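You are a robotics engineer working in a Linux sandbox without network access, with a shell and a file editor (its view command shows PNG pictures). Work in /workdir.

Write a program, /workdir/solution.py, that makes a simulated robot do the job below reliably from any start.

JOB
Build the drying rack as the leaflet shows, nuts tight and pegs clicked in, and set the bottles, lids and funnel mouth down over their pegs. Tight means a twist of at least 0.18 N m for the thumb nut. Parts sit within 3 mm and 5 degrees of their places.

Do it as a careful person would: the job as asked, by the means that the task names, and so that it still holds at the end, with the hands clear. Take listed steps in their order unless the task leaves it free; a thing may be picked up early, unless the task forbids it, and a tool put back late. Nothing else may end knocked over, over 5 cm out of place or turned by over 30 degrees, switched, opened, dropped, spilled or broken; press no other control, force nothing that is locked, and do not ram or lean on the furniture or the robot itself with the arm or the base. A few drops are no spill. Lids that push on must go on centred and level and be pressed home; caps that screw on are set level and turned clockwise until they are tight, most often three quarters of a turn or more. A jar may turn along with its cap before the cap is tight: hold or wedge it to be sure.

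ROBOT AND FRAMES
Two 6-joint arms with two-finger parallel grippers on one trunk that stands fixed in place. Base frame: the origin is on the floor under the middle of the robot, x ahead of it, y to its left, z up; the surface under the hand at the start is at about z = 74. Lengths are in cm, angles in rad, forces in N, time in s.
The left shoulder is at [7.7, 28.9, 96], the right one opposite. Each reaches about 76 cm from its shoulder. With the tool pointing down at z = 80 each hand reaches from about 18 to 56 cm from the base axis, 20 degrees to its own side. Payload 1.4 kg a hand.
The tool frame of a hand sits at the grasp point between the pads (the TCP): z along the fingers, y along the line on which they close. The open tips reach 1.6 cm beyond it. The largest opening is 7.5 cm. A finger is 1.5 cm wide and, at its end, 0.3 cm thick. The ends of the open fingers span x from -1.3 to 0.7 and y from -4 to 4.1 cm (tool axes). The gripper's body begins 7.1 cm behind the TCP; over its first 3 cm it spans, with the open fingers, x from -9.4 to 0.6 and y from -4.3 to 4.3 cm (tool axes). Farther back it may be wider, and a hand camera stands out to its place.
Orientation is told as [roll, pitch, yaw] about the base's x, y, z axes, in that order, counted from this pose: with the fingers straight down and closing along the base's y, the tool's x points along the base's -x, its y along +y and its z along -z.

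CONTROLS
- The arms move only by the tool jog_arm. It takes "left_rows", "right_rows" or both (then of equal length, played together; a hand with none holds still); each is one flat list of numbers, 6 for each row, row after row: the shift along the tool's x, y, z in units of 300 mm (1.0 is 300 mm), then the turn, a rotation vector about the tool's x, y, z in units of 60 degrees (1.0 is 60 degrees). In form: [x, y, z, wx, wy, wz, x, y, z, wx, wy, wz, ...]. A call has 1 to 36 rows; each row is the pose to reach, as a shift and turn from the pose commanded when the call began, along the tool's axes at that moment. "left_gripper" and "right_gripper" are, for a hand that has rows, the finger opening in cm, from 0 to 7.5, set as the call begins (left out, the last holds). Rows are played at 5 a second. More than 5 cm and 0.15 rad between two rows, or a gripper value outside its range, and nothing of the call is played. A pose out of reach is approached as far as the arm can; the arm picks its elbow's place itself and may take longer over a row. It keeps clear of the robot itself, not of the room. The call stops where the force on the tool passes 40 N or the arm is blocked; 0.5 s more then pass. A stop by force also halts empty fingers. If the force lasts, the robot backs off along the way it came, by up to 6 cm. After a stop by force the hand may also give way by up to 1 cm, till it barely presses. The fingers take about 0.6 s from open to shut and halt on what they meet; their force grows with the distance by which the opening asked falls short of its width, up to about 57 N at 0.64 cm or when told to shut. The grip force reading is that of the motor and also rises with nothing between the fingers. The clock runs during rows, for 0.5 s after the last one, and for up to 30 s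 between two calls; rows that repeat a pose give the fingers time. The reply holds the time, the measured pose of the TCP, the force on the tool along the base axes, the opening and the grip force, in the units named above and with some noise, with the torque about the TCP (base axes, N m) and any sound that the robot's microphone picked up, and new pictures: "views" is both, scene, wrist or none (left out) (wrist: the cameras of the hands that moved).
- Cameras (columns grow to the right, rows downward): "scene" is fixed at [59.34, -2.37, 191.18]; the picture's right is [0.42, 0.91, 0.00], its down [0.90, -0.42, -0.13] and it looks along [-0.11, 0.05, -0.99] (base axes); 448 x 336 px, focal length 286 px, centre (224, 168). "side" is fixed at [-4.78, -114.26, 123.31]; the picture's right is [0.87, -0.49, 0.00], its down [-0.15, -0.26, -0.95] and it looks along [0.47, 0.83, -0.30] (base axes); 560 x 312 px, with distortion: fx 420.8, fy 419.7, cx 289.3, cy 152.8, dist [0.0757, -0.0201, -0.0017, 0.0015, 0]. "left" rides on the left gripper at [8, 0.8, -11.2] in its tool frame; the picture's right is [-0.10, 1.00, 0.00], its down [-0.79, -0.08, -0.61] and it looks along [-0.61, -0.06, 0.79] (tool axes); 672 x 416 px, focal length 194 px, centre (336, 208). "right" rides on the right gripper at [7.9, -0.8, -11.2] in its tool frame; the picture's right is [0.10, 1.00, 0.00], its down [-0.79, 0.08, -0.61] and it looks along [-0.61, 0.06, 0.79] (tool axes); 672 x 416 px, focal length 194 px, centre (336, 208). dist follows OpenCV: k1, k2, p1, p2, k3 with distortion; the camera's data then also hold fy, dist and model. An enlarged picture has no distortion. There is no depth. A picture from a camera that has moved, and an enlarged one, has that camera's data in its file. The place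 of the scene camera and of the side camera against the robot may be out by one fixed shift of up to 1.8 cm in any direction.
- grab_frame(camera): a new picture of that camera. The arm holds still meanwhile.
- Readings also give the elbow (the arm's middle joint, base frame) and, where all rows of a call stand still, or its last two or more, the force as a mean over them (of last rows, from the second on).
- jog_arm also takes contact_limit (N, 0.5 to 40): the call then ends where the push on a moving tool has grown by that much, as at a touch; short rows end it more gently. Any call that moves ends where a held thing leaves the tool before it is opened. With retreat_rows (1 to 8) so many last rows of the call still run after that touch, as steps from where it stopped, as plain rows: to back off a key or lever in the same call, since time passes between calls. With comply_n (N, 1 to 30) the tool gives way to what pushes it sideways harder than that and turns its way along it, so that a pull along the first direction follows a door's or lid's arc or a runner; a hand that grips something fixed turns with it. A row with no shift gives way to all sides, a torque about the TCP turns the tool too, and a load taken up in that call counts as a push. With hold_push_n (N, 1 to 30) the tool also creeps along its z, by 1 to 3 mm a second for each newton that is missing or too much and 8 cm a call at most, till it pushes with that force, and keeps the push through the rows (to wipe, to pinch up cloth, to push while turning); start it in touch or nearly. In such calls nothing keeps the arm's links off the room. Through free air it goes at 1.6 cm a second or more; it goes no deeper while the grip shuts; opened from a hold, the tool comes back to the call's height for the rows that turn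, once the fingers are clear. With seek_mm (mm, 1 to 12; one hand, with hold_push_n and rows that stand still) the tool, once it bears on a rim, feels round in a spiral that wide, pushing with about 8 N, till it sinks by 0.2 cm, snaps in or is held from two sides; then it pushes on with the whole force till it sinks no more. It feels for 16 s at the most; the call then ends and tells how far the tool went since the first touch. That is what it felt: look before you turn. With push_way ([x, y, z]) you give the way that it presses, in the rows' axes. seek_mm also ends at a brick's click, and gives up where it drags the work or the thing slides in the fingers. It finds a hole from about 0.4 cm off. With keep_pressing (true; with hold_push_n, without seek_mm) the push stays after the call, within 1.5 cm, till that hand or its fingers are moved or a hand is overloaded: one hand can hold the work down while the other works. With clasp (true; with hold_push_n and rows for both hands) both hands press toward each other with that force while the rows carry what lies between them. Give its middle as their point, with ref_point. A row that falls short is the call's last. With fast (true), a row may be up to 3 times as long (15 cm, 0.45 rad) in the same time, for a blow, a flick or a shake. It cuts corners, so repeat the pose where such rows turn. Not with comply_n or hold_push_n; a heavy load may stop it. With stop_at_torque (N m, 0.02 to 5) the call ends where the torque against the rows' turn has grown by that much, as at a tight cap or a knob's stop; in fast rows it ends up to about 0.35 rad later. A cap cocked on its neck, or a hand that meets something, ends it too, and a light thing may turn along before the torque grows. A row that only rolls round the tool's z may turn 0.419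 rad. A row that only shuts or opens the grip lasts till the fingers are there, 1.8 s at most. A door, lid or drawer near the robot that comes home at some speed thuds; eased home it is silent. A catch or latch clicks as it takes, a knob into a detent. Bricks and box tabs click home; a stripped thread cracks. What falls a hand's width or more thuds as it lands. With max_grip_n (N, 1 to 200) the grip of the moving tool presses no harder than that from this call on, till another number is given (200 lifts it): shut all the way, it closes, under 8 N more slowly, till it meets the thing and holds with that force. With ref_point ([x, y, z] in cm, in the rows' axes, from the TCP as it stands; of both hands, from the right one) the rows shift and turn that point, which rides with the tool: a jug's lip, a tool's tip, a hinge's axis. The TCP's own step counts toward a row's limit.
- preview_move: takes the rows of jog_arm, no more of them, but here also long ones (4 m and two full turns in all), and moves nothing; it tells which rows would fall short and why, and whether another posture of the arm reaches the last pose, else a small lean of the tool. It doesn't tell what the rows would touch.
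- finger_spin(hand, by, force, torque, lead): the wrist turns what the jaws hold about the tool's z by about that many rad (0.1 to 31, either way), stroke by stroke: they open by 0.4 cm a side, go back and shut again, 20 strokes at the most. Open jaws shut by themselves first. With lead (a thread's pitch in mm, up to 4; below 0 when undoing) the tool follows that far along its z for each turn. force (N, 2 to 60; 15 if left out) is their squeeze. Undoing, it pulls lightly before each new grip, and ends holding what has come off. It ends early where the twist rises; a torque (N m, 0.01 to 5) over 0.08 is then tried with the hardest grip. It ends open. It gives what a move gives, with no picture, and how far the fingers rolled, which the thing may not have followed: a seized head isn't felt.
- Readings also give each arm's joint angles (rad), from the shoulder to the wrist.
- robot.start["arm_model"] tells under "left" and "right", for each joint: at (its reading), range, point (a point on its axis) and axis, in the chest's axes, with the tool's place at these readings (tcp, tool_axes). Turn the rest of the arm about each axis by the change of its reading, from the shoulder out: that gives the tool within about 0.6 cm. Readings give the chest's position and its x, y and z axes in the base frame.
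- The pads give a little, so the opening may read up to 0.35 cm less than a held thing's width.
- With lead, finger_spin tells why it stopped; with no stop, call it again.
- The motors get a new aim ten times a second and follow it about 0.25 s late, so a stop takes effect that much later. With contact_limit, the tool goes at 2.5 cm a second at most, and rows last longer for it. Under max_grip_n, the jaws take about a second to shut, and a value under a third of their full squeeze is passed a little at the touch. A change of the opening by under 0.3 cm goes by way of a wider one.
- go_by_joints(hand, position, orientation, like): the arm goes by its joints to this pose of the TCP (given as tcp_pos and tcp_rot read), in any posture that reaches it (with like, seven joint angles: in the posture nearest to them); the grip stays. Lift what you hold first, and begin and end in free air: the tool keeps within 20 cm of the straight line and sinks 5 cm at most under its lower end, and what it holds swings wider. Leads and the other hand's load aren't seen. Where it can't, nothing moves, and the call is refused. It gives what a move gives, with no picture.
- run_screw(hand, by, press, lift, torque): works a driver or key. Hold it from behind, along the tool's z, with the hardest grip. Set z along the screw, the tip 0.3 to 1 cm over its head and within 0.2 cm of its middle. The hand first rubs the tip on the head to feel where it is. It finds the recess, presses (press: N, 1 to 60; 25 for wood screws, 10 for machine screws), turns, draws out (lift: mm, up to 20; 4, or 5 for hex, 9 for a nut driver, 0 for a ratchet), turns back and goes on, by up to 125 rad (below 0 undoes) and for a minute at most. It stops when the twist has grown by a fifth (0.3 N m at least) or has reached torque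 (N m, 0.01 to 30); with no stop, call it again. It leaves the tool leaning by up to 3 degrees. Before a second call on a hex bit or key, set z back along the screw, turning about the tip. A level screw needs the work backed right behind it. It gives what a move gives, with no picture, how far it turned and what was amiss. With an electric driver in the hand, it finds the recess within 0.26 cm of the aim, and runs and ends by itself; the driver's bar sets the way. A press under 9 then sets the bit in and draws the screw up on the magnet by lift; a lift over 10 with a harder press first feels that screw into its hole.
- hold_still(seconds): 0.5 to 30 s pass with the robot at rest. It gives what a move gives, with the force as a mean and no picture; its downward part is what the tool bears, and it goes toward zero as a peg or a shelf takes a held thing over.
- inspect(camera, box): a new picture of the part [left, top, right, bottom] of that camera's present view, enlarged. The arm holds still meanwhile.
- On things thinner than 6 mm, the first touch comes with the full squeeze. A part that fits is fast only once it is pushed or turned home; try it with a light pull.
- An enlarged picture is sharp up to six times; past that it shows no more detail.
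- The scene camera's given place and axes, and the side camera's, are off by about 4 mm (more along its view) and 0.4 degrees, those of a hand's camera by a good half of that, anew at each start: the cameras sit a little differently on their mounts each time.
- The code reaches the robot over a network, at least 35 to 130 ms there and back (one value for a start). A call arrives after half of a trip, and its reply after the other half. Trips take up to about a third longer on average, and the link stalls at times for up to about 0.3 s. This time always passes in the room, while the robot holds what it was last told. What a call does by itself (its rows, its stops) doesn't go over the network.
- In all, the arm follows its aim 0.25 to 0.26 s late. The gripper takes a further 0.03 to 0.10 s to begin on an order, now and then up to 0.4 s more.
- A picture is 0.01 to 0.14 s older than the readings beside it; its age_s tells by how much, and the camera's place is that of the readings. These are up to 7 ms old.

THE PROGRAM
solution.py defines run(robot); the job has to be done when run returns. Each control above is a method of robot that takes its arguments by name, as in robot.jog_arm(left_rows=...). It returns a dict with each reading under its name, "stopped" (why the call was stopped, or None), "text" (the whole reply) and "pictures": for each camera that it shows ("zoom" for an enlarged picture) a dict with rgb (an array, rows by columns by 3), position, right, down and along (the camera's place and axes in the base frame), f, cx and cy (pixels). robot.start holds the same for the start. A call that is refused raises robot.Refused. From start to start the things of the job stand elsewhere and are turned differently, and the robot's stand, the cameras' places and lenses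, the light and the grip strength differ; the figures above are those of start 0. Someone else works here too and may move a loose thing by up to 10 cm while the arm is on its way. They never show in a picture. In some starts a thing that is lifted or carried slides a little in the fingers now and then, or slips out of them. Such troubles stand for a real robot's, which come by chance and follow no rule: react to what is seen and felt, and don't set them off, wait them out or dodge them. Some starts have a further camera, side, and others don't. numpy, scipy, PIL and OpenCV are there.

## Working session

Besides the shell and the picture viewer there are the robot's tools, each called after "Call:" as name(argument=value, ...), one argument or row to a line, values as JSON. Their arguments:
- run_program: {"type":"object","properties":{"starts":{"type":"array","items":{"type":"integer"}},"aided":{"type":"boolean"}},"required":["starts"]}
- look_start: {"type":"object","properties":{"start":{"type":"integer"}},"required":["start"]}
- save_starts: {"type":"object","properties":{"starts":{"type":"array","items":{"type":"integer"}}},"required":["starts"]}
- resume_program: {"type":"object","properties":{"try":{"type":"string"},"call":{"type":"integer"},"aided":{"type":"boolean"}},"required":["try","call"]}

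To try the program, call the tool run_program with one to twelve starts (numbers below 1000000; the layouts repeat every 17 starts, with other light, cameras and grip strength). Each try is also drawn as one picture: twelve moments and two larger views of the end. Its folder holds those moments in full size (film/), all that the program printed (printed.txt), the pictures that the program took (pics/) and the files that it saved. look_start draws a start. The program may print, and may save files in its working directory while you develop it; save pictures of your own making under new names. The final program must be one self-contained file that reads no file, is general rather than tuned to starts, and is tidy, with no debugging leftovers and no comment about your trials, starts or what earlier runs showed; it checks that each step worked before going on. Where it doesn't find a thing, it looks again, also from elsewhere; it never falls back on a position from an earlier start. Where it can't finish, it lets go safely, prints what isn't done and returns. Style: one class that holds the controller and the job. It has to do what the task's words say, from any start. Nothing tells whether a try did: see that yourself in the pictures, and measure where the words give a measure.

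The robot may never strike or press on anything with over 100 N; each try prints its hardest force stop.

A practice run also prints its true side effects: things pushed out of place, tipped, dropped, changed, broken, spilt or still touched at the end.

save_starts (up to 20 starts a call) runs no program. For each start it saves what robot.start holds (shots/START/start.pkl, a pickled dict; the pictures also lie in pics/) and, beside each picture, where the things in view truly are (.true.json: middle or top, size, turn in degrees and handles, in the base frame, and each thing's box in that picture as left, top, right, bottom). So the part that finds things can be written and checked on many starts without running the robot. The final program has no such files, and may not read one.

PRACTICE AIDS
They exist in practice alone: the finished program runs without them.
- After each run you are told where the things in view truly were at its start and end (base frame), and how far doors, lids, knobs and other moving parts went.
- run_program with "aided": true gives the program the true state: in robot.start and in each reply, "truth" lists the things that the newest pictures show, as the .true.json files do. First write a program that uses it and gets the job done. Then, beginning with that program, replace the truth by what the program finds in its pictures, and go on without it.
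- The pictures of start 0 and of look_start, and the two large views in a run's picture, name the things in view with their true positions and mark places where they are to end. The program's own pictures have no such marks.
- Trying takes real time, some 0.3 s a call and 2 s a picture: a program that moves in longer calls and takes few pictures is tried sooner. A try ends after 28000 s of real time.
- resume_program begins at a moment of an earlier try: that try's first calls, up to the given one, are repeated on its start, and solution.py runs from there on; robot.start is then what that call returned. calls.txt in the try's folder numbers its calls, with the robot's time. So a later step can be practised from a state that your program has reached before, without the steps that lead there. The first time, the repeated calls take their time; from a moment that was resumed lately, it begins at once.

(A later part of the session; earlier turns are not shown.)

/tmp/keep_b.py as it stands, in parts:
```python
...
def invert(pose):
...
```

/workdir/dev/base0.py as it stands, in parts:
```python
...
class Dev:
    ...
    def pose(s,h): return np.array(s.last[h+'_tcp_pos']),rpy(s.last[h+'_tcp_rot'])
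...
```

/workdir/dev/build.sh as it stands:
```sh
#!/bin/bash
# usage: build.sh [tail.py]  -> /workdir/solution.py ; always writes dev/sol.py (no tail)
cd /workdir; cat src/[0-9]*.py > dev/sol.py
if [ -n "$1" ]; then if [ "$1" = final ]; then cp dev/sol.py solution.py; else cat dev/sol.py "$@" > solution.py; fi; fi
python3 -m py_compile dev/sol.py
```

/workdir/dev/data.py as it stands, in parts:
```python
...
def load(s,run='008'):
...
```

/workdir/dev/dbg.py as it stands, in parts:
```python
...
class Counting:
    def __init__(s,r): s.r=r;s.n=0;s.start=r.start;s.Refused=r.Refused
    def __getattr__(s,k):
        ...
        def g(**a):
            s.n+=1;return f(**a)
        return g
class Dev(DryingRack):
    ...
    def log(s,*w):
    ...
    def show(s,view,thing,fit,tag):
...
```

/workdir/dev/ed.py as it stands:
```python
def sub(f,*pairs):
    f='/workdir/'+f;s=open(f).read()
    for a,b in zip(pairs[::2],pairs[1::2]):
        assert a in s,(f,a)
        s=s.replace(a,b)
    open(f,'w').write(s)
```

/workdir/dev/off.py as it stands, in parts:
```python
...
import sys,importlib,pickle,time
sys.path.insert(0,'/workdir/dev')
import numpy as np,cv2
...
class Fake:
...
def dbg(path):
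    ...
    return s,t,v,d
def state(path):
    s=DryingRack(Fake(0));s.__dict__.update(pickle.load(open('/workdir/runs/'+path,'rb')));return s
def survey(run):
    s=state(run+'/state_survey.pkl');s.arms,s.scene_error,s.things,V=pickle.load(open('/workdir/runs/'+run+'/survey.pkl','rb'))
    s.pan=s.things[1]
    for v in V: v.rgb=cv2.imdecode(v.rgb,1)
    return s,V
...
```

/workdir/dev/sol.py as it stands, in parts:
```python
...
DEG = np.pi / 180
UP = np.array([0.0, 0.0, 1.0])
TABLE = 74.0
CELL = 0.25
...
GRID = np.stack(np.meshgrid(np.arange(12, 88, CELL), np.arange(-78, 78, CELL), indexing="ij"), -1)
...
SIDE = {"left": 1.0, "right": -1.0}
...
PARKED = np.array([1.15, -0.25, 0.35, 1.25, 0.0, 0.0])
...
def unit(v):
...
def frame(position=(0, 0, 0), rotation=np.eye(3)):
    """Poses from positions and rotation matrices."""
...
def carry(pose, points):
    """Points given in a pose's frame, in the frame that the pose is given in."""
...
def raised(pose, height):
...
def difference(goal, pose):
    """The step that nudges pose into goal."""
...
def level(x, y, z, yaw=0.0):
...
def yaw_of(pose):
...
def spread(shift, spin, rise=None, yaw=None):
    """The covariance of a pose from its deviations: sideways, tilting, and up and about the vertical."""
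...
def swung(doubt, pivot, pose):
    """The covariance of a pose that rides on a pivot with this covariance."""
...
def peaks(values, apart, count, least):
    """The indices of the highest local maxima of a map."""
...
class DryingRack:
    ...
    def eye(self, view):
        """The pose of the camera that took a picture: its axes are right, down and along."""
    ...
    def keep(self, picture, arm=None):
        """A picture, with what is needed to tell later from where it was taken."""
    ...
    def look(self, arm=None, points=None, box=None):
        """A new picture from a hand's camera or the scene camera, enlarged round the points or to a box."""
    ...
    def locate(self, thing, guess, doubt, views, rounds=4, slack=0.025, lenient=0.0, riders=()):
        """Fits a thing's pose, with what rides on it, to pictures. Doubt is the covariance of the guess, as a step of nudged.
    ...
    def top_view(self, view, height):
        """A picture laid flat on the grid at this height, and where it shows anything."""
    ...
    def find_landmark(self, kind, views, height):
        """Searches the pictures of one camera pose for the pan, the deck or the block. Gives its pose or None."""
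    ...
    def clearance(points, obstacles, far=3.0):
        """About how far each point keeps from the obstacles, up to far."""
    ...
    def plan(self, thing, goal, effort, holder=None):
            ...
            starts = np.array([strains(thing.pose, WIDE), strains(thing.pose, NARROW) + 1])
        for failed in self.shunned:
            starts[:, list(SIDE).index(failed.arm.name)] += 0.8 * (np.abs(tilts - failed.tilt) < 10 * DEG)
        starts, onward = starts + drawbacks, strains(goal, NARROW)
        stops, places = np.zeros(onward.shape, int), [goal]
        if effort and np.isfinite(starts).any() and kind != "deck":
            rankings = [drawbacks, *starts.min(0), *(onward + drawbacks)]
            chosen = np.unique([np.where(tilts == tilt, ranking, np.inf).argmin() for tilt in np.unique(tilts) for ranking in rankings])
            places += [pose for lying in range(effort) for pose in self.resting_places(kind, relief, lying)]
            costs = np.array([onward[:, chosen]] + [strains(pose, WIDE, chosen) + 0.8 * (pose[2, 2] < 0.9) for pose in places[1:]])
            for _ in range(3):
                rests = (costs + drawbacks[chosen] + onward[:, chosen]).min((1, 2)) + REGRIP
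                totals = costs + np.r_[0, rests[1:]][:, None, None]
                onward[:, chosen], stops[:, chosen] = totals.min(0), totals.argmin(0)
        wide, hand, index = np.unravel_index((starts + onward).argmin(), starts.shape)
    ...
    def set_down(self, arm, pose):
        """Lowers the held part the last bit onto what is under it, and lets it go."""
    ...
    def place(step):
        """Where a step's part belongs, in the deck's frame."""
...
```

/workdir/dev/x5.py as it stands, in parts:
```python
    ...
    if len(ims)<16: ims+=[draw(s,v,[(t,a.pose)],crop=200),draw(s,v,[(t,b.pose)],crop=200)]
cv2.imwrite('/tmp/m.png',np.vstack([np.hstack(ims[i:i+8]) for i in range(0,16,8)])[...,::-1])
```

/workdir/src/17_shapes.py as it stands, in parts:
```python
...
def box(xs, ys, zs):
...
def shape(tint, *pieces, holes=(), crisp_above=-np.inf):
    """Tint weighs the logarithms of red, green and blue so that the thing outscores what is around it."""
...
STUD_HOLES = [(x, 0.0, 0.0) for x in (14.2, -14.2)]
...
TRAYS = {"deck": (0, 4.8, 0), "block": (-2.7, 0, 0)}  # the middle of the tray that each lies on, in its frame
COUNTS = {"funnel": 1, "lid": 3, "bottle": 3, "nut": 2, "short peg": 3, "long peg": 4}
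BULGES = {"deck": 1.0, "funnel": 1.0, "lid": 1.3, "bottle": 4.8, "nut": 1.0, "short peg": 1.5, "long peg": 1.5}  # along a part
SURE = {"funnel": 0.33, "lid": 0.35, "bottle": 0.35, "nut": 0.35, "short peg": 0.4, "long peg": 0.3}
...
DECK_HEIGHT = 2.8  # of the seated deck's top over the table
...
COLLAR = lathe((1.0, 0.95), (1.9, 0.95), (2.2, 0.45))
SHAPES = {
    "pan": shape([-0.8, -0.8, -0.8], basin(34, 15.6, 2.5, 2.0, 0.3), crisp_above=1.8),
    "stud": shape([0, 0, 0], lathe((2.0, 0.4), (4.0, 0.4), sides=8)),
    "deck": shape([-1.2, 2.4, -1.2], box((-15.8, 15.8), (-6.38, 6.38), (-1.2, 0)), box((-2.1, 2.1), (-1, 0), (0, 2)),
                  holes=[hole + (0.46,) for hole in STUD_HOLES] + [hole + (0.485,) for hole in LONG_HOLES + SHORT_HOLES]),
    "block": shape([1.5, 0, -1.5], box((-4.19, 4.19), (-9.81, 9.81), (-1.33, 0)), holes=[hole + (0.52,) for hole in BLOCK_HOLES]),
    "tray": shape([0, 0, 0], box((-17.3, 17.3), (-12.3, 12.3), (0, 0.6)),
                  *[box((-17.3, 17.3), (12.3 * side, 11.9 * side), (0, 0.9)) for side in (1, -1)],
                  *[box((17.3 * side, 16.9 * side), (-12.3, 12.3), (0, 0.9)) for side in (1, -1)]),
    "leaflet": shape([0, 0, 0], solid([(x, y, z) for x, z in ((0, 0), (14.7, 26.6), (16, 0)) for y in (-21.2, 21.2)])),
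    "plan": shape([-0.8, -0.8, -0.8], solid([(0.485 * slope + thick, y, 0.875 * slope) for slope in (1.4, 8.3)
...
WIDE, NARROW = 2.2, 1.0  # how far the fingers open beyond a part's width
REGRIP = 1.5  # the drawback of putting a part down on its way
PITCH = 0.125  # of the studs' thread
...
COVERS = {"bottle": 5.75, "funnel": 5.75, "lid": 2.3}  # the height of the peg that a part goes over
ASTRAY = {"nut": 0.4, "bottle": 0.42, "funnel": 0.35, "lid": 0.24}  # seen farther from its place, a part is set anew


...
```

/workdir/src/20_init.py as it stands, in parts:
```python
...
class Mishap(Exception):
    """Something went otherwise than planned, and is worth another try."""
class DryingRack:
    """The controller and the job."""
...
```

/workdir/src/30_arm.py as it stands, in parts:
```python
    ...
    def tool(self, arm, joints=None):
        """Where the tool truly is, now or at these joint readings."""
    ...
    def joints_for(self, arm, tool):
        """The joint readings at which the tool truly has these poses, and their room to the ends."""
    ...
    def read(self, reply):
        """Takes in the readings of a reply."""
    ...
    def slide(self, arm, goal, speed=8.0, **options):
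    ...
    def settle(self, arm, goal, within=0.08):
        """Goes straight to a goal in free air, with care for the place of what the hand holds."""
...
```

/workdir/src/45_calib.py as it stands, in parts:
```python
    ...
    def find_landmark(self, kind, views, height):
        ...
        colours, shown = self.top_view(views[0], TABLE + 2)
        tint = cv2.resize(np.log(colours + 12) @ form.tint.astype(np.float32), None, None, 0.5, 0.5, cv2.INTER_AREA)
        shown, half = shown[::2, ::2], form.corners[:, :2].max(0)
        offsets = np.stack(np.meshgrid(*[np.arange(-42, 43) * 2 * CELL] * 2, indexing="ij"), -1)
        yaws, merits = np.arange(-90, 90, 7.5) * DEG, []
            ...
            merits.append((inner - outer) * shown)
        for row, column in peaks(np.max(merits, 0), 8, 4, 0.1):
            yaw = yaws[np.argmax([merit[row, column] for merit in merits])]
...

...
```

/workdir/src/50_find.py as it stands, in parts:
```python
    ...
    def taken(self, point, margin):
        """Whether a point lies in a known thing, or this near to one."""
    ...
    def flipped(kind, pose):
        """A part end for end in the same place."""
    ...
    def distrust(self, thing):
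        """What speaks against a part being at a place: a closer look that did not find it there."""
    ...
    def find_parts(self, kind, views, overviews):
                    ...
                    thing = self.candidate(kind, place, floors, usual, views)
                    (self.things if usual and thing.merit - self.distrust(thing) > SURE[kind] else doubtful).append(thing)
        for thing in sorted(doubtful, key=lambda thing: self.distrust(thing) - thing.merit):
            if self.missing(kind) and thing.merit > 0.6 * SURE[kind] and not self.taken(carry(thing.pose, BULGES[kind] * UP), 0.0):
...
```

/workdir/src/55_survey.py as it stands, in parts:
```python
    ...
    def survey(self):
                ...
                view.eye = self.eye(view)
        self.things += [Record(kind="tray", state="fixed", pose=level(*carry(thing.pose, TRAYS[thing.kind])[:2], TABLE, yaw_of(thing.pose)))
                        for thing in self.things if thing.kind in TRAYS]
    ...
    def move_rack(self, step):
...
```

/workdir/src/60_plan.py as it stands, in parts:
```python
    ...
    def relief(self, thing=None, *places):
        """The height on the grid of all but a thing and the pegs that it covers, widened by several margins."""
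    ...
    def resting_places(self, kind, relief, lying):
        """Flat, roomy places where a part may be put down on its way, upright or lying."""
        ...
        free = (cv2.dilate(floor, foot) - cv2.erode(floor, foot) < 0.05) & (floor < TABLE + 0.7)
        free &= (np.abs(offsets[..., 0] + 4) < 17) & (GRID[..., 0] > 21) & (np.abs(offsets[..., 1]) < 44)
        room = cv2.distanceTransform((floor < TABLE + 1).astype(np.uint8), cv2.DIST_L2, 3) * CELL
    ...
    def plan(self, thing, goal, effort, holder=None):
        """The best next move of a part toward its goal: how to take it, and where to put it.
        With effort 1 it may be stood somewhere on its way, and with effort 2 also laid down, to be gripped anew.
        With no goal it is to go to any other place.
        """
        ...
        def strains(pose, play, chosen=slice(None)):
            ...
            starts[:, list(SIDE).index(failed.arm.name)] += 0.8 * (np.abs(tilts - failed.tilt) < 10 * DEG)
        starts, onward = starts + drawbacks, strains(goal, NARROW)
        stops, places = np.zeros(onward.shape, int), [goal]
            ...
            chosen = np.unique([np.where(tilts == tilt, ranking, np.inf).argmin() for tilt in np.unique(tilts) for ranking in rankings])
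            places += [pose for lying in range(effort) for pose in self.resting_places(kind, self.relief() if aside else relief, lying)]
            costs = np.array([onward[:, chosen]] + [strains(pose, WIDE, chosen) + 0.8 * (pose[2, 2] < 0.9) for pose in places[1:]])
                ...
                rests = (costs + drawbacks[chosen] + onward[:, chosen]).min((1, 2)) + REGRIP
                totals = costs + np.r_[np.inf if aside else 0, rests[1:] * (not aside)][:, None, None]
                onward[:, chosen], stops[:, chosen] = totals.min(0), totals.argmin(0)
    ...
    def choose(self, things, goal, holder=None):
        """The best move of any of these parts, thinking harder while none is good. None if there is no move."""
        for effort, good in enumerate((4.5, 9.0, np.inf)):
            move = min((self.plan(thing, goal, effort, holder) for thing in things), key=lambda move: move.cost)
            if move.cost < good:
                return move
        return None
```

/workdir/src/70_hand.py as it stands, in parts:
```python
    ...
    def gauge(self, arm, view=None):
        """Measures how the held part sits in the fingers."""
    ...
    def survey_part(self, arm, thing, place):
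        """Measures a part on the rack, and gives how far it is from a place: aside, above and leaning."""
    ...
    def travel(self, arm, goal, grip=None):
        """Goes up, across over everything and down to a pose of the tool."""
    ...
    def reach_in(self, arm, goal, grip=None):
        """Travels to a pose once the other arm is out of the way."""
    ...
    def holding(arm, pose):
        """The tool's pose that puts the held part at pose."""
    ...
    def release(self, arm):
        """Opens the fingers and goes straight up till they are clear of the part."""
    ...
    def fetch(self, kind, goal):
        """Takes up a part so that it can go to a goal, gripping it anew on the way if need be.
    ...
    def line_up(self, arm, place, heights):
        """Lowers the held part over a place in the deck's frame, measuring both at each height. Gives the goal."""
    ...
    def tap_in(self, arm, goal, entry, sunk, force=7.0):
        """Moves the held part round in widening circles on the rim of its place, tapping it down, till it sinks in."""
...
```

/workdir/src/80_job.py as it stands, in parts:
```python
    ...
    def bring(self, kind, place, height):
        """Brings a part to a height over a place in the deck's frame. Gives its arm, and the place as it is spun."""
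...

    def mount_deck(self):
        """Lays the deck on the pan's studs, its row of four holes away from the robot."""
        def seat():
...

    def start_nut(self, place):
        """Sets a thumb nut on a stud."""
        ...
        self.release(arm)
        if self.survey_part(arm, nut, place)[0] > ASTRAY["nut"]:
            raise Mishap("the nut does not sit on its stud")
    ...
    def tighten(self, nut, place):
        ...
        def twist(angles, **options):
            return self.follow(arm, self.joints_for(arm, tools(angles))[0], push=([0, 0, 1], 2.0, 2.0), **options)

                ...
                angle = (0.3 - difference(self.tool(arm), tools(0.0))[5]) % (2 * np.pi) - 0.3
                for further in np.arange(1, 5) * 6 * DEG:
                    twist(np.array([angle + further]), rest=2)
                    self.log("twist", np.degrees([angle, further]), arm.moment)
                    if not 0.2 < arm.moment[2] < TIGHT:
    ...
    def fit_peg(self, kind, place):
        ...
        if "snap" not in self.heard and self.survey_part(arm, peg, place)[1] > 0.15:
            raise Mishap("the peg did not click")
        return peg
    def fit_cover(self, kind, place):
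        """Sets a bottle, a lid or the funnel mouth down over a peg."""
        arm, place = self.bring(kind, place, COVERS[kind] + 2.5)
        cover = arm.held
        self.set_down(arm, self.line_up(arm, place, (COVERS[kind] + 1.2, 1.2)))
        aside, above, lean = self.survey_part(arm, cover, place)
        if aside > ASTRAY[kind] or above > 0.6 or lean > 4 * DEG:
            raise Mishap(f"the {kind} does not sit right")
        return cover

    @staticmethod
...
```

```bash
cd /workdir && cat > /tmp/e3.py <<'EOF'
import sys; sys.path.insert(0,'/workdir/dev')
from ed import sub
sub('src/60_plan.py',
'starts, onward = starts + drawbacks, strains(goal, NARROW)','starts, onward = starts + drawbacks, strains(goal, NARROW) + (np.inf if aside else 0)',
'''self.resting_places(kind, self.relief() if aside else relief, lying)]''','''self.resting_places(kind, relief, lying)
                       if not aside or np.linalg.norm((pose - goal)[:2, 3]) > 14]''',
'totals = costs + np.r_[np.inf if aside else 0, rests[1:] * (not aside)][:, None, None]','totals = costs if aside else costs + np.r_[0, rests[1:]][:, None, None]',
'With no goal it is to go to any other place.','With no goal it is to go to any place well away from where it is.',
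'''thinking harder while none is good. None if there is no move."""
        for effort, good in enumerate((4.5, 9.0, np.inf)):''','''thinking harder while none is good. Its cost is infinite if there is none."""
        for effort, good in enumerate((STRAINED / 2, STRAINED, np.inf)):''',
'''            if move.cost < good:
                return move
        return None
''','''            if move.cost < good:
                break
        return move

    def make_room(self, things, goal, cost):
        """A move that clears a neighbour away from one of these parts, or None if that would not lower this cost."""
        everything = self.things
        for thing in things:
            corners = carry(thing.pose, SHAPES[thing.kind].corners)
            others = [other for other in everything if other.state == "loose" and other.kind in COUNTS and other.kind != thing.kind]
            gaps = [self.clearance(corners, [(piece, other.pose) for piece in SHAPES[other.kind].pieces], 9).min() for other in others]
            near = [others[index] for index in np.argsort(gaps) if gaps[index] < 7]
            self.things = [other for other in everything if all(other is not one for one in near)]
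            helps = near and self.choose([thing], goal).cost + 2 < cost
            self.things = everything
            for move in (self.plan(other, None, 2) for other in near if helps):
                if move.cost < STRAINED:
                    return move
        return None
''',
'''        free &= (np.abs(offsets[..., 0] + 4) < 17)''','''        for tray in self.things:
            if tray.kind == "tray" and tray.chocked:
                free &= carry(invert(tray.pose), np.dstack([GRID, floor]))[..., 0] > np.where(floor > TABLE, 2, -np.inf)
        free &= (np.abs(offsets[..., 0] + 4) < 17)''')
sub('src/17_shapes.py','''REGRIP = 1.5 ''','''STRAINED = 9.0  # the cost of a move from which another way is looked for
REGRIP = 1.5 ''')
EOF
python3 /tmp/e3.py; python3 - <<'EOF'
import cv2,glob
im=cv2.imread(sorted(glob.glob('/workdir/runs/038_start22/film/*'))[-1]);print(im.shape,sorted(glob.glob('/workdir/runs/038_start22/film/*')))
EOF
ls runs/038_start22 | head -40 | tr '\n' ' '
```

```text
(400, 640, 3) ['/workdir/runs/038_start22/film/00_0s.png', '/workdir/runs/038_start22/film/01_45s.png', '/workdir/runs/038_start22/film/02_118s.png', '/workdir/runs/038_start22/film/03_206s.png', '/workdir/runs/038_start22/film/04_293s.png', '/workdir/runs/038_start22/film/05_461s.png', '/workdir/runs/038_start22/film/06_633s.png', '/workdir/runs/038_start22/film/07_920s.png', '/workdir/runs/038_start22/film/08_1074s.png', '/workdir/runs/038_start22/film/09_1307s.png', '/workdir/runs/038_start22/film/10_1544s.png', '/workdir/runs/038_start22/film/11_1838s.png']
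calls.txt dbg film film.png out.txt pics printed.txt solution.py state_0.pkl state_1.pkl state_10.pkl state_11.pkl state_12.pkl state_13.pkl state_14.pkl state_15.pkl state_16.pkl state_2.pkl state_3.pkl state_4.pkl state_5.pkl state_6.pkl state_7.pkl state_8.pkl state_9.pkl state_stock2.pkl state_stock3.pkl state_stock4.pkl state_stock5.pkl state_survey.pkl stock2.pkl stock3.pkl stock4.pkl stock5.pkl survey.pkl 
```

```bash
cd /workdir && cat > dev/x6.py <<'EOF'
from off import *
s=state('038_start22/state_stock5.pkl');s.arms,s.scene_error,s.things,V=pickle.load(open('/workdir/runs/038_start22/stock5.pkl','rb'))
tr=[t for t in s.things if t.kind=='tray'][1];print(tr.pose[:3,3],np.degrees(yaw_of(tr.pose)))
acc=0;n=0
for v in V[1:9]:
    v.rgb=cv2.imdecode(v.rgb,1);c,sh=s.top_view(v,74.7);acc=acc+c*sh[...,None];n=n+sh[...,None]
im=(acc/np.maximum(n,1)).astype(np.uint8)
r,c=((tr.pose[:2,3]-GRID[0,0])/CELL).astype(int)
im=cv2.resize(im[max(r-76,0):r+76,c-60:c+60],None,fx=4,fy=4,interpolation=cv2.INTER_CUBIC)
r0=max(r-76,0)
for x in range(-16,17,4):
    p=(carry(tr.pose,[x,0,0])[:2]-GRID[0,0])/CELL-[r0,c-60];cv2.putText(im,str(x),(int(p[1]*4),int(p[0]*4)),0,.4,(255,255,0),1)
cv2.imwrite('/tmp/m.png',im[...,::-1])
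EOF
dev/py x6.py
```

```text
[ 34.84 -30.    74.  ] 0.38348495725530307
```

View /tmp/m.png

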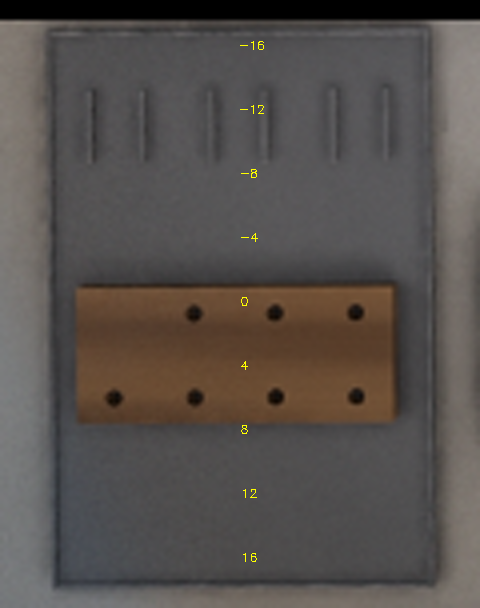

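```bash
cd /workdir && cat > /tmp/e4.py <<'EOF'
import sys; sys.path.insert(0,'/workdir/dev')
from ed import sub
sub('src/60_plan.py','''        for tray in self.things:
            if tray.kind == "tray" and tray.chocked:
                free &= carry(invert(tray.pose), np.dstack([GRID, floor]))[..., 0] > np.where(floor > TABLE, 2, -np.inf)
''','')
sub('src/17_shapes.py',
'''    "tray": shape([0, 0, 0], box((-17.3, 17.3), (-12.3, 12.3), (0, 0.6)),
                  *[box((-17.3, 17.3), (12.3 * side, 11.9 * side), (0, 0.9)) for side in (1, -1)],
                  *[box((17.3 * side, 16.9 * side), (-12.3, 12.3), (0, 0.9)) for side in (1, -1)]),
''','''    "deck tray": shape([0, 0, 0], *TRAY),
    "block tray": shape([0, 0, 0], *TRAY, *CHOCKS),
''',
'''SHAPES = {
''','''TRAY = ([box((-17.3, 17.3), (-12.3, 12.3), (0, 0.6))]
        + [box((-17.3, 17.3), (12.3 * side, 11.9 * side), (0, 0.9)) for side in (1, -1)]
        + [box((17.3 * side, 16.9 * side), (-12.3, 12.3), (0, 0.9)) for side in (1, -1)])
CHOCKS = [box((-13.2, -8.4), (y - 0.2, y + 0.2), (0.5, 0.85)) for y in (-9.25, -5.95, -1.65, 1.65, 5.95, 9.25)]  # for the bottles
SHAPES = {
''',
'''ASTRAY = {"nut": 0.4, "bottle": 0.42, "funnel": 0.35, "lid": 0.24}  # seen farther from its place, a part is set anew
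''','''ASTRAY = (0.16, 0.18, 0.2, 0.22, 0.25)  # seen farther from its place than this, try by try, a cover is set anew
''')
sub('src/55_survey.py','Record(kind="tray", state="fixed", pose=level(*carry(thing.pose, TRAYS[thing.kind])[:2], TABLE, yaw_of(thing.pose)))',
'''Record(kind=thing.kind + " tray", state="fixed",
                               pose=level(*carry(thing.pose, TRAYS[thing.kind])[:2], TABLE, yaw_of(thing.pose)))''')
sub('src/45_calib.py',
'''        shown, half = shown[::2, ::2], form.corners[:, :2].max(0)
''','''        reach = np.linalg.norm(GRID[:, :, None] - [[6, 30], [6, -30]], axis=-1)
        shown = (shown * ((reach.max(-1) if kind == "pan" else reach.min(-1)) < 76))[::2, ::2]
        half = form.corners[:, :2].max(0)
''','peaks(np.max(merits, 0), 8, 4, 0.1)','peaks(np.max(merits, 0), 8, 6, 0.1)')
sub('src/50_find.py',
'''                    (self.things if usual and thing.merit - self.distrust(thing) > SURE[kind] else doubtful).append(thing)
''','''                    if not self.taken(carry(thing.pose, BULGES[kind] * UP), 0.0):
                        (self.things if usual and thing.merit - self.distrust(thing) > SURE[kind] else doubtful).append(thing)
''')
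s=open('/workdir/src/80_job.py').read()
a=s.index('    def mount_deck(');b=s.index('    def start_nut(')
s=s[:a]+'''    def seat(self):
        """The deck's pose on the pan's studs, its row of four holes away from the robot."""
        return raised(self.pan.pose, DECK_HEIGHT) @ level(0, 0, 0, np.pi * (self.pan.pose[0, 1] < 0))

    def sight_pan(self, view, shift):
        """Where a picture shows the pan, which is in doubt by a shift. None if it shows too little of it."""
        doubt = swung(spread(shift, 0.02 * shift), view.eye, self.pan.pose)
        fit = self.locate(self.pan, self.pan.pose, doubt, [view], 5)
        self.show(view, self.pan, fit, "pan")
        if fit.points > 30 and (fit.score < 0.25 or np.linalg.norm((fit.pose - self.pan.pose)[:2, 3]) > 0.9):
            raise Mishap("the pan is not where it was")
        return level(*fit.pose[:2, 3], TABLE, yaw_of(fit.pose)) if fit.points > 30 else None

    def mount_deck(self):
        """Lays the deck on the pan's studs. It hides them on the way, so the empty hand looks at the pan first."""
        deck, pan, move = self.deck, self.pan, self.choose([self.deck], self.seat())
        if move.cost < np.inf:
            self.reach_in(move.arm, raised(self.seat(), 6.0) @ move.grasp, move.width + NARROW)
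            seen = self.sight_pan(self.look(move.arm), 0.3)
            self.move_rack(np.eye(4) if seen is None else seen @ invert(pan.pose))
        arm, _ = self.fetch("deck", self.seat())
        self.sight_pan(self.look(None, carry(pan.pose, SHAPES["pan"].corners * 1.2)), 0.3)
        self.travel(arm, self.holding(arm, raised(self.seat(), 5.0)))
        for yaw in np.array([0, 0.6, -0.6, 1.2, -1.2]) * DEG:
            goal = self.seat() @ level(0, 0, 0, yaw)
            self.gauge(arm)
            self.settle(arm, self.holding(arm, raised(goal, 3.0)))
            self.gauge(arm)
            if self.tap_in(arm, goal, 2.4, 1.95, 9.0):
                self.gauge(arm)
                self.log("ends", carry(invert(goal) @ deck.pose, STUD_HOLES)[:, 2])
                if carry(invert(goal) @ deck.pose, STUD_HOLES)[:, 2].max() < 2.15:
                    break
        else:
            raise Mishap("the deck did not find its studs")
        deck.home = goal = level(*deck.pose[:2, 3], goal[2, 3], yaw_of(deck.pose))
        for height in (1.2, 0.0):
            self.slide(arm, self.holding(arm, raised(goal, height)), 3.0, push=(deck.grip[:3, 3], 3, 3))
        self.log("down", difference(self.tool(arm) @ deck.grip, self.seat()) * [1, 1, 1, 57, 57, 57])
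        self.release(arm)
        deck.pose, view = self.seat(), self.look(arm)
        fits = [self.locate(thing, thing.pose, swung(spread(0.25, 0.006), view.eye, pan.pose), [view], 5) for thing in (deck, pan)]
        self.log("seated", [(round(fit.score, 2), fit.points) for fit in fits], difference(fits[0].pose, fits[1].pose))
        if min(fit.score for fit in fits) < 0.3 or np.linalg.norm((fits[0].pose - fits[1].pose)[:2, 3]) > 0.7:
            raise Mishap("the deck is not seated")
        return deck

'''+s[b:]
open('/workdir/src/80_job.py','w').write(s)
sub('src/80_job.py',
'''> ASTRAY["nut"]:''','> 0.4:',
'push=([0, 0, 1], 2.0, 2.0)','push=([0, 0, 1], 8.0, 8.0)',
'''                for further in np.arange(1, 5) * 6 * DEG:
                    twist(np.array([angle + further]), rest=2)
''','''                for further in np.arange(angle + 0.1, min(angle + 0.45, stroke.span + 0.1), 0.1):
                    twist(np.array([further]), rest=2)
''',
'''            raise Mishap("the peg did not click")''','''            peg.pose = self.flipped(kind, peg.pose) if kind == "short peg" else peg.pose  # its ends are easily mixed up
            raise Mishap("the peg did not click")''',
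'''        arm, place = self.bring(kind, place, COVERS[kind] + 2.5)
        cover = arm.held
        self.set_down(arm, self.line_up(arm, place, (COVERS[kind] + 1.2, 1.2)))
        aside, above, lean = self.survey_part(arm, cover, place)
        if aside > ASTRAY[kind] or above > 0.6 or lean > 4 * DEG:
            raise Mishap(f"the {kind} does not sit right")
        return cover
''','''        for astray in ASTRAY:
            arm, spun = self.bring(kind, place, COVERS[kind] + 2.5)
            cover, goal = arm.held, self.line_up(arm, spun, (COVERS[kind] + 1.2, 1.2))
            self.settle(arm, self.holding(arm, raised(goal, 0.08)), 0.06)
            self.log("set down", difference(self.tool(arm) @ cover.grip, goal) * [1, 1, 1, 57, 57, 57])
            self.release(arm)
            aside, above, lean = self.survey_part(arm, cover, spun)
            if aside < astray and above < 0.6 and lean < 4 * DEG:
                return cover
        raise Mishap(f"the {kind} does not sit right")
''')
sub('dev/dbg.py','''            s.n+=1;return f(**a)''','''            s.n+=1;r=f(**a)
            if r.get('time_s',0)>s.cap: raise SystemError('dev time cap')
            return r''','s.r=r;s.n=0;','s.r=r;s.n=0;s.cap=2700;')
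EOF
python3 /tmp/e4.py; grep -n '"tray"\|set_down\|is None' src/* | cut -c1-150; dev/build.sh dev/dbg.py; cat dev/det1.py; cat dev/plans.py; ls runs/038_start20/pics | head -3
```

```text
src/15_helpers.py:59:    return np.diag(np.square([shift, shift, shift if rise is None else rise, spin, spin, spin if yaw is None else yaw]))
src/30_arm.py:71:        return self.footing(arm) @ self.forward(arm.name, self.true_joints(arm, arm.joints if joints is None else joints))
src/30_arm.py:159:        if push is None and rest:
src/30_arm.py:167:        start = self.tool(arm) if start is None else start
src/30_arm.py:193:        self.trim(arm, goal, np.zeros(3) if arm.held is None else arm.held.grip[:3, 3], within)
src/40_vision.py:5:        if view.arm is None:
src/40_vision.py:18:        view.hands = [piece for other in self.arms.values() if arm is None or arm is other
src/40_vision.py:24:        name = "scene" if arm is None else arm.name
src/40_vision.py:35:            if box is None:
src/40_vision.py:39:            if arm is None:
src/45_calib.py:36:                if fit.points > 60 and fit.score > 0.45 and (best is None or fit.score > best.score):
src/55_survey.py:60:        if pose is None:
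src/55_survey.py:62:        if pose is None:
src/55_survey.py:73:        if deck.pose is None:
src/55_survey.py:112:        if pose is None and thing.kind != "block":
src/55_survey.py:114:        return thing.pose if pose is None else pose @ level(0, 0, 0, np.pi * (thing.kind == "pan" and pose[0, 1] * thing.pose[0, 
src/60_plan.py:123:        aside, goal = goal is None, thing.pose if goal is None else goal
src/70_hand.py:219:            if move.cost > STRAINED and holder is None:
src/70_hand.py:225:            if holder is None:
src/80_job.py:28:            self.move_rack(np.eye(4) if seen is None else seen @ invert(pan.pose))
src/80_job.py:219:                    elif self.deck is None:
from det import *
for name in sys.argv[2:] if len(sys.argv)>2 else CASES[int(sys.argv[1])::2]:
    s,V,T=case(name);C=[];old=DryingRack.candidate
    def cand(*a):
        t=old(s,*a);C.append(t);return t
    s.candidate=cand;t0=time.process_time();s.find_all_parts(V);txt=f'{name} {time.process_time()-t0:.0f}s'
    for k in COUNTS:
        F=[t for t in s.things if t.kind==k]
        txt+=' | '+k[0]+k[-1]+' '+' '.join(f"{t.merit*100:.0f}"+('' if istrue(T,k,t.pose) or k=='short peg' else f'!{t.pose[:2,3].round()}')+('' if (t.pose[2,2]>.97)!=(k=='bottle') else '~') for t in F)+' MISS'*s.missing(k)
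        R=[t.merit for t in C if t.kind==k and not any(t is f or np.linalg.norm(f.pose[:3,3]-t.pose[:3,3])<2.5 for f in F)]
        if R and max(R)>.15: txt+=f' ({max(R)*100:.0f})'
    print(txt,flush=True)
from off import *
import glob,json,os
def world(st):
    T={}
    for f in glob.glob(f'/workdir/shots/{st}/pics/*.true.json'):
        d=json.load(open(f));d=d if isinstance(d,list) else d.get('things',d)
        for t in d: T[(t['name'],tuple(t['centre']))]=t
    s=DryingRack(Fake(st));T=list(T.values());pan=[t for t in T if t['name']=='drip pan'][0];s.pan=Record(kind='pan',pose=tpose(pan),state='placed');s.things.append(s.pan)
    px,py=pan['centre'][:2];b=[t['centre'] for t in T if 'bottle' in t['name']];by=np.mean(b,0)[1]
    s.things+=[Record(kind='tray',pose=level(px-2.5,py+32.5,74),state='fixed'),Record(kind='tray',pose=level(b[0][0]+10.9,by,74),state='fixed'),Record(kind='block',pose=level(b[0][0]+13.5,by,75.95),state='fixed'),Record(kind='leaflet',pose=level(px+19,py,74),state='fixed')]
    for t in T:
        if t is pan: continue
        k=KIND[t['name']];p=tpose(t)
        if 'peg' in k and t['size'][2]<2.9+(k=='long peg')*2:
            p=along(np.array(t['centre'])-SHAPES[k].length/2*np.array([np.cos(t['yaw']*DEG),np.sin(t['yaw']*DEG),0]),[np.cos(t['yaw']*DEG),np.sin(t['yaw']*DEG),0]);p[2,3]=max(p[2,3],74.95)
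        s.things.append(Record(kind=k,pose=p,state='loose'))
    for a in s.arms.values(): a.base[4]=.8*DEG
    return s
def job(s,verbose=os.environ.get('V','')):
    seat=raised(s.pan.pose,2.8);out=[]
    L=[('deck',(0,0,0))]+[('nut',h) for h in STUD_HOLES[::-1]]+[('long peg',np.array(h)-UP) for h in LONG_HOLES]+[('short peg',np.array(h)-UP) for h in SHORT_HOLES]+[('funnel',LONG_HOLES[3])]+[('bottle',h) for h in LONG_HOLES[:3]]+[('lid',h) for h in SHORT_HOLES[::-1]]
    for k,h in L:
        goal=seat@frame(h);txt=k[0]+k[-1]+':'
        for leg in range(5):
            C=[t for t in s.things if t.kind==k and t.state=='loose']
            if not C: s.things.append(Record(kind=k,pose=goal,state='placed'));txt='';break
            m=s.choose(C,goal)
            if m is None: txt+=f'INF{[t.pose[:2,3].round().tolist() for t in C]}';C[0].pose=goal;C[0].state='placed';break
            tilt=np.degrees(np.arctan2(m.grasp[0,2],-m.grasp[2,2]));txt+=f'{m.arm.name[0].upper()}{tilt:.0f}({m.cost:.1f})'
            if verbose and k in verbose: print(k,m.arm.name,round(m.cost,1),'grasp',m.grasp[:3,3],*[(p[:3,3],np.degrees(s.joints_for(m.arm,p@m.grasp)[0]).round()) for p in (m.start,m.end)])
            if m.final: m.thing.pose=goal;m.thing.state='placed';break
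            m.thing.pose=m.end;txt+='>' if m.end[2,2]>.9 else '~'
        out.append(txt)
    return ' '.join(out)
if __name__=='__main__':
  G={}
  for st in map(int,sys.argv[1:]):
    s=world(st);s.grasp_sets=G;t=time.process_time();print(st,job(s),f'{time.process_time()-t:.0f}s',flush=True)
  print({k:len(g[0]) for k,g in G.items()})
000_left.json
000_left.png
000_right.json
```

```bash
cd /workdir && cat > /tmp/e5.py <<'EOF'
import sys; sys.path.insert(0,'/workdir/dev')
from ed import sub
sub('src/80_job.py','''            self.reach_in(move.arm, raised(self.seat(), 6.0) @ move.grasp, move.width + NARROW)
''','''            over = raised(self.seat(), 8.0) @ move.grasp
            tools = frame(np.outer([7, 5, 3, 0], unit(over[:3, 0] * [1, 1, 0]))) @ over
            self.reach_in(move.arm, tools[np.argmax(np.minimum(self.joints_for(move.arm, tools)[1], 0.05))], move.width + NARROW)
''')
sub('dev/plans.py',"Record(kind='tray',pose=level(px-2.5","Record(kind='deck tray',pose=level(px-2.5","Record(kind='tray',pose=level(b[0]","Record(kind='block tray',pose=level(b[0]","if m is None:","if m.cost==np.inf:")
sub('dev/off.py',"s.__dict__.update(pickle.load(open('/workdir/runs/'+path,'rb')));return s","s.__dict__.update(pickle.load(open('/workdir/runs/'+path,'rb')));fixtrays(s);return s",
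"def state(path):","""def fixtrays(s):
    for t,k in zip([t for t in s.things if t.kind=='tray'],('deck tray','block tray')): t.kind=k
def state(path):""","    s.pan=s.things[1]\n","    s.pan=s.things[1];fixtrays(s)\n")
EOF
python3 /tmp/e5.py; dev/build.sh dev/dbg.py; cat > dev/x7.py <<'EOF'
from off import *
s=state('038_start19/state_5.pkl');s.grasp_sets={}
goal=s.deck.pose@s.place(6)
for it in range(4):
    L=[t for t in s.things if t.kind=='long peg' and t.state=='loose'];t0=time.process_time()
    m=s.choose(L,goal);print('direct',m.cost,[t.pose[:3,3] for t in L],time.process_time()-t0)
    if m.cost<STRAINED: break
    r=s.make_room(L,goal,m.cost)
    if r is None: print('no room');break
    print('aside',r.thing.kind,r.thing.pose[:3,3],r.arm.name,r.cost,r.end[:3,2:].T,r.final,time.process_time()-t0);r.thing.pose=r.end
import json
from PIL import Image
d='/workdir/runs/038_start20/pics/';import glob
f=sorted(glob.glob(d+'*scene.png'))[1];j=json.load(open(f[:-3]+'json'));print(f,j)
EOF
dev/py x7.py; head -5 runs/038_start20/out.txt | cut -c1-200
```

```text
direct inf [array([ 43.62, -30.84,  75.81])] 4.1939019360000005
aside bottle [ 39.82 -25.76  76.68] right 0.844611573515513 [[-0.71 -0.71  0.  ]
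 [37.36  0.86 76.11]] False 7.7789507
direct 5.892149871485238 [array([ 43.62, -30.84,  75.81])] 1.5729826249999999
/workdir/runs/038_start20/pics/004_scene.png {'position': [53.27, -7.56, 188.27], 'right': [0.9167, 0.3996, 0.0], 'down': [0.3961, -0.9085, -0.1333], 'along': [-0.0533, 0.1222, -0.9911], 'f': 287.1, 'cx': 224.0, 'cy': 168.0, 'age_s': 0.114}
[7s #12] fingertips 0.0 0 [0. 0. 0. 0. 0. 0.]
[7s #12] fingertips 0.0 0 [0. 0. 0. 0. 0. 0.]
[7s #12] calibrated 3 0.039 [array([ 0., -0., 0., 0., -0., 0.]), array([0., 0., 0., 0., 0., 0.])]
[7s #12] calibrated 3 0.032 [array([-0., -0., 0., -0., 0., 0.]), array([0., 0., 0., 0., 0., 0.])]
[7s #12] leaflet [0. 0.14] [11.76 14.17 0. ]
```

```bash
cd /workdir && cat > dev/x8.py <<'EOF'
from off import *
import json,glob
from PIL import Image
for d in sorted(glob.glob('/workdir/runs/03[3-8]*')):
    F=sorted(glob.glob(d+'/pics/*scene.png'))
    if len(F)<2: continue
    f=F[1];j=json.load(open(f[:-3]+'json'));j['rgb']=np.array(Image.open(f).convert('RGB'))
    s=DryingRack(Fake(0))
    for a in s.arms.values(): a.joints=PARKED*[SIDE[a.name],1,1,1,1,1];a.gap=.3
    p=s.find_landmark('pan',[s.keep(j)],TABLE);print(d[14:],f[-13:],None if p is None else (p[:2,3],round(np.degrees(yaw_of(p)),1)))
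EOF
dev/py x8.py
```

```text
033_start0 004_scene.png (array([53.7 ,  6.93]), np.float64(-89.8))
033_start13 004_scene.png (array([43.96, -3.9 ]), np.float64(-89.5))
034_start0 004_scene.png (array([53.7 ,  6.93]), np.float64(-89.8))
034_start13 004_scene.png (array([43.96, -3.9 ]), np.float64(-89.5))
034_start5 004_scene.png (array([37.76,  2.52]), np.float64(-90.0))
037_start13 232_scene.png (array([43.86, -3.96]), np.float64(-88.8))
038_start17 004_scene.png (array([52.52,  7.09]), np.float64(-89.9))
038_start18 004_scene.png (array([48.82, -2.48]), np.float64(-90.2))
038_start19 004_scene.png (array([48.12,  7.29]), np.float64(-90.0))
038_start20 004_scene.png (array([52.9 , 12.76]), np.float64(-90.3))
038_start22 004_scene.png (array([37.37,  3.47]), np.float64(-89.9))
038_start23 004_scene.png (array([53.29,  7.23]), np.float64(-89.7))
038_start25 004_scene.png (array([53.7 ,  2.21]), np.float64(-89.8))
```

```bash
cd /workdir && dev/build.sh dev/dbg.py; free -m | head -2; du -sh runs; df -h /workdir | tail -1
```

```text
               total        used        free      shared  buff/cache   available
Mem:            3984         339        3490          13         394        3645
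5.7G	runs
/dev/vda        252G  7.2G   74G   9% /
```

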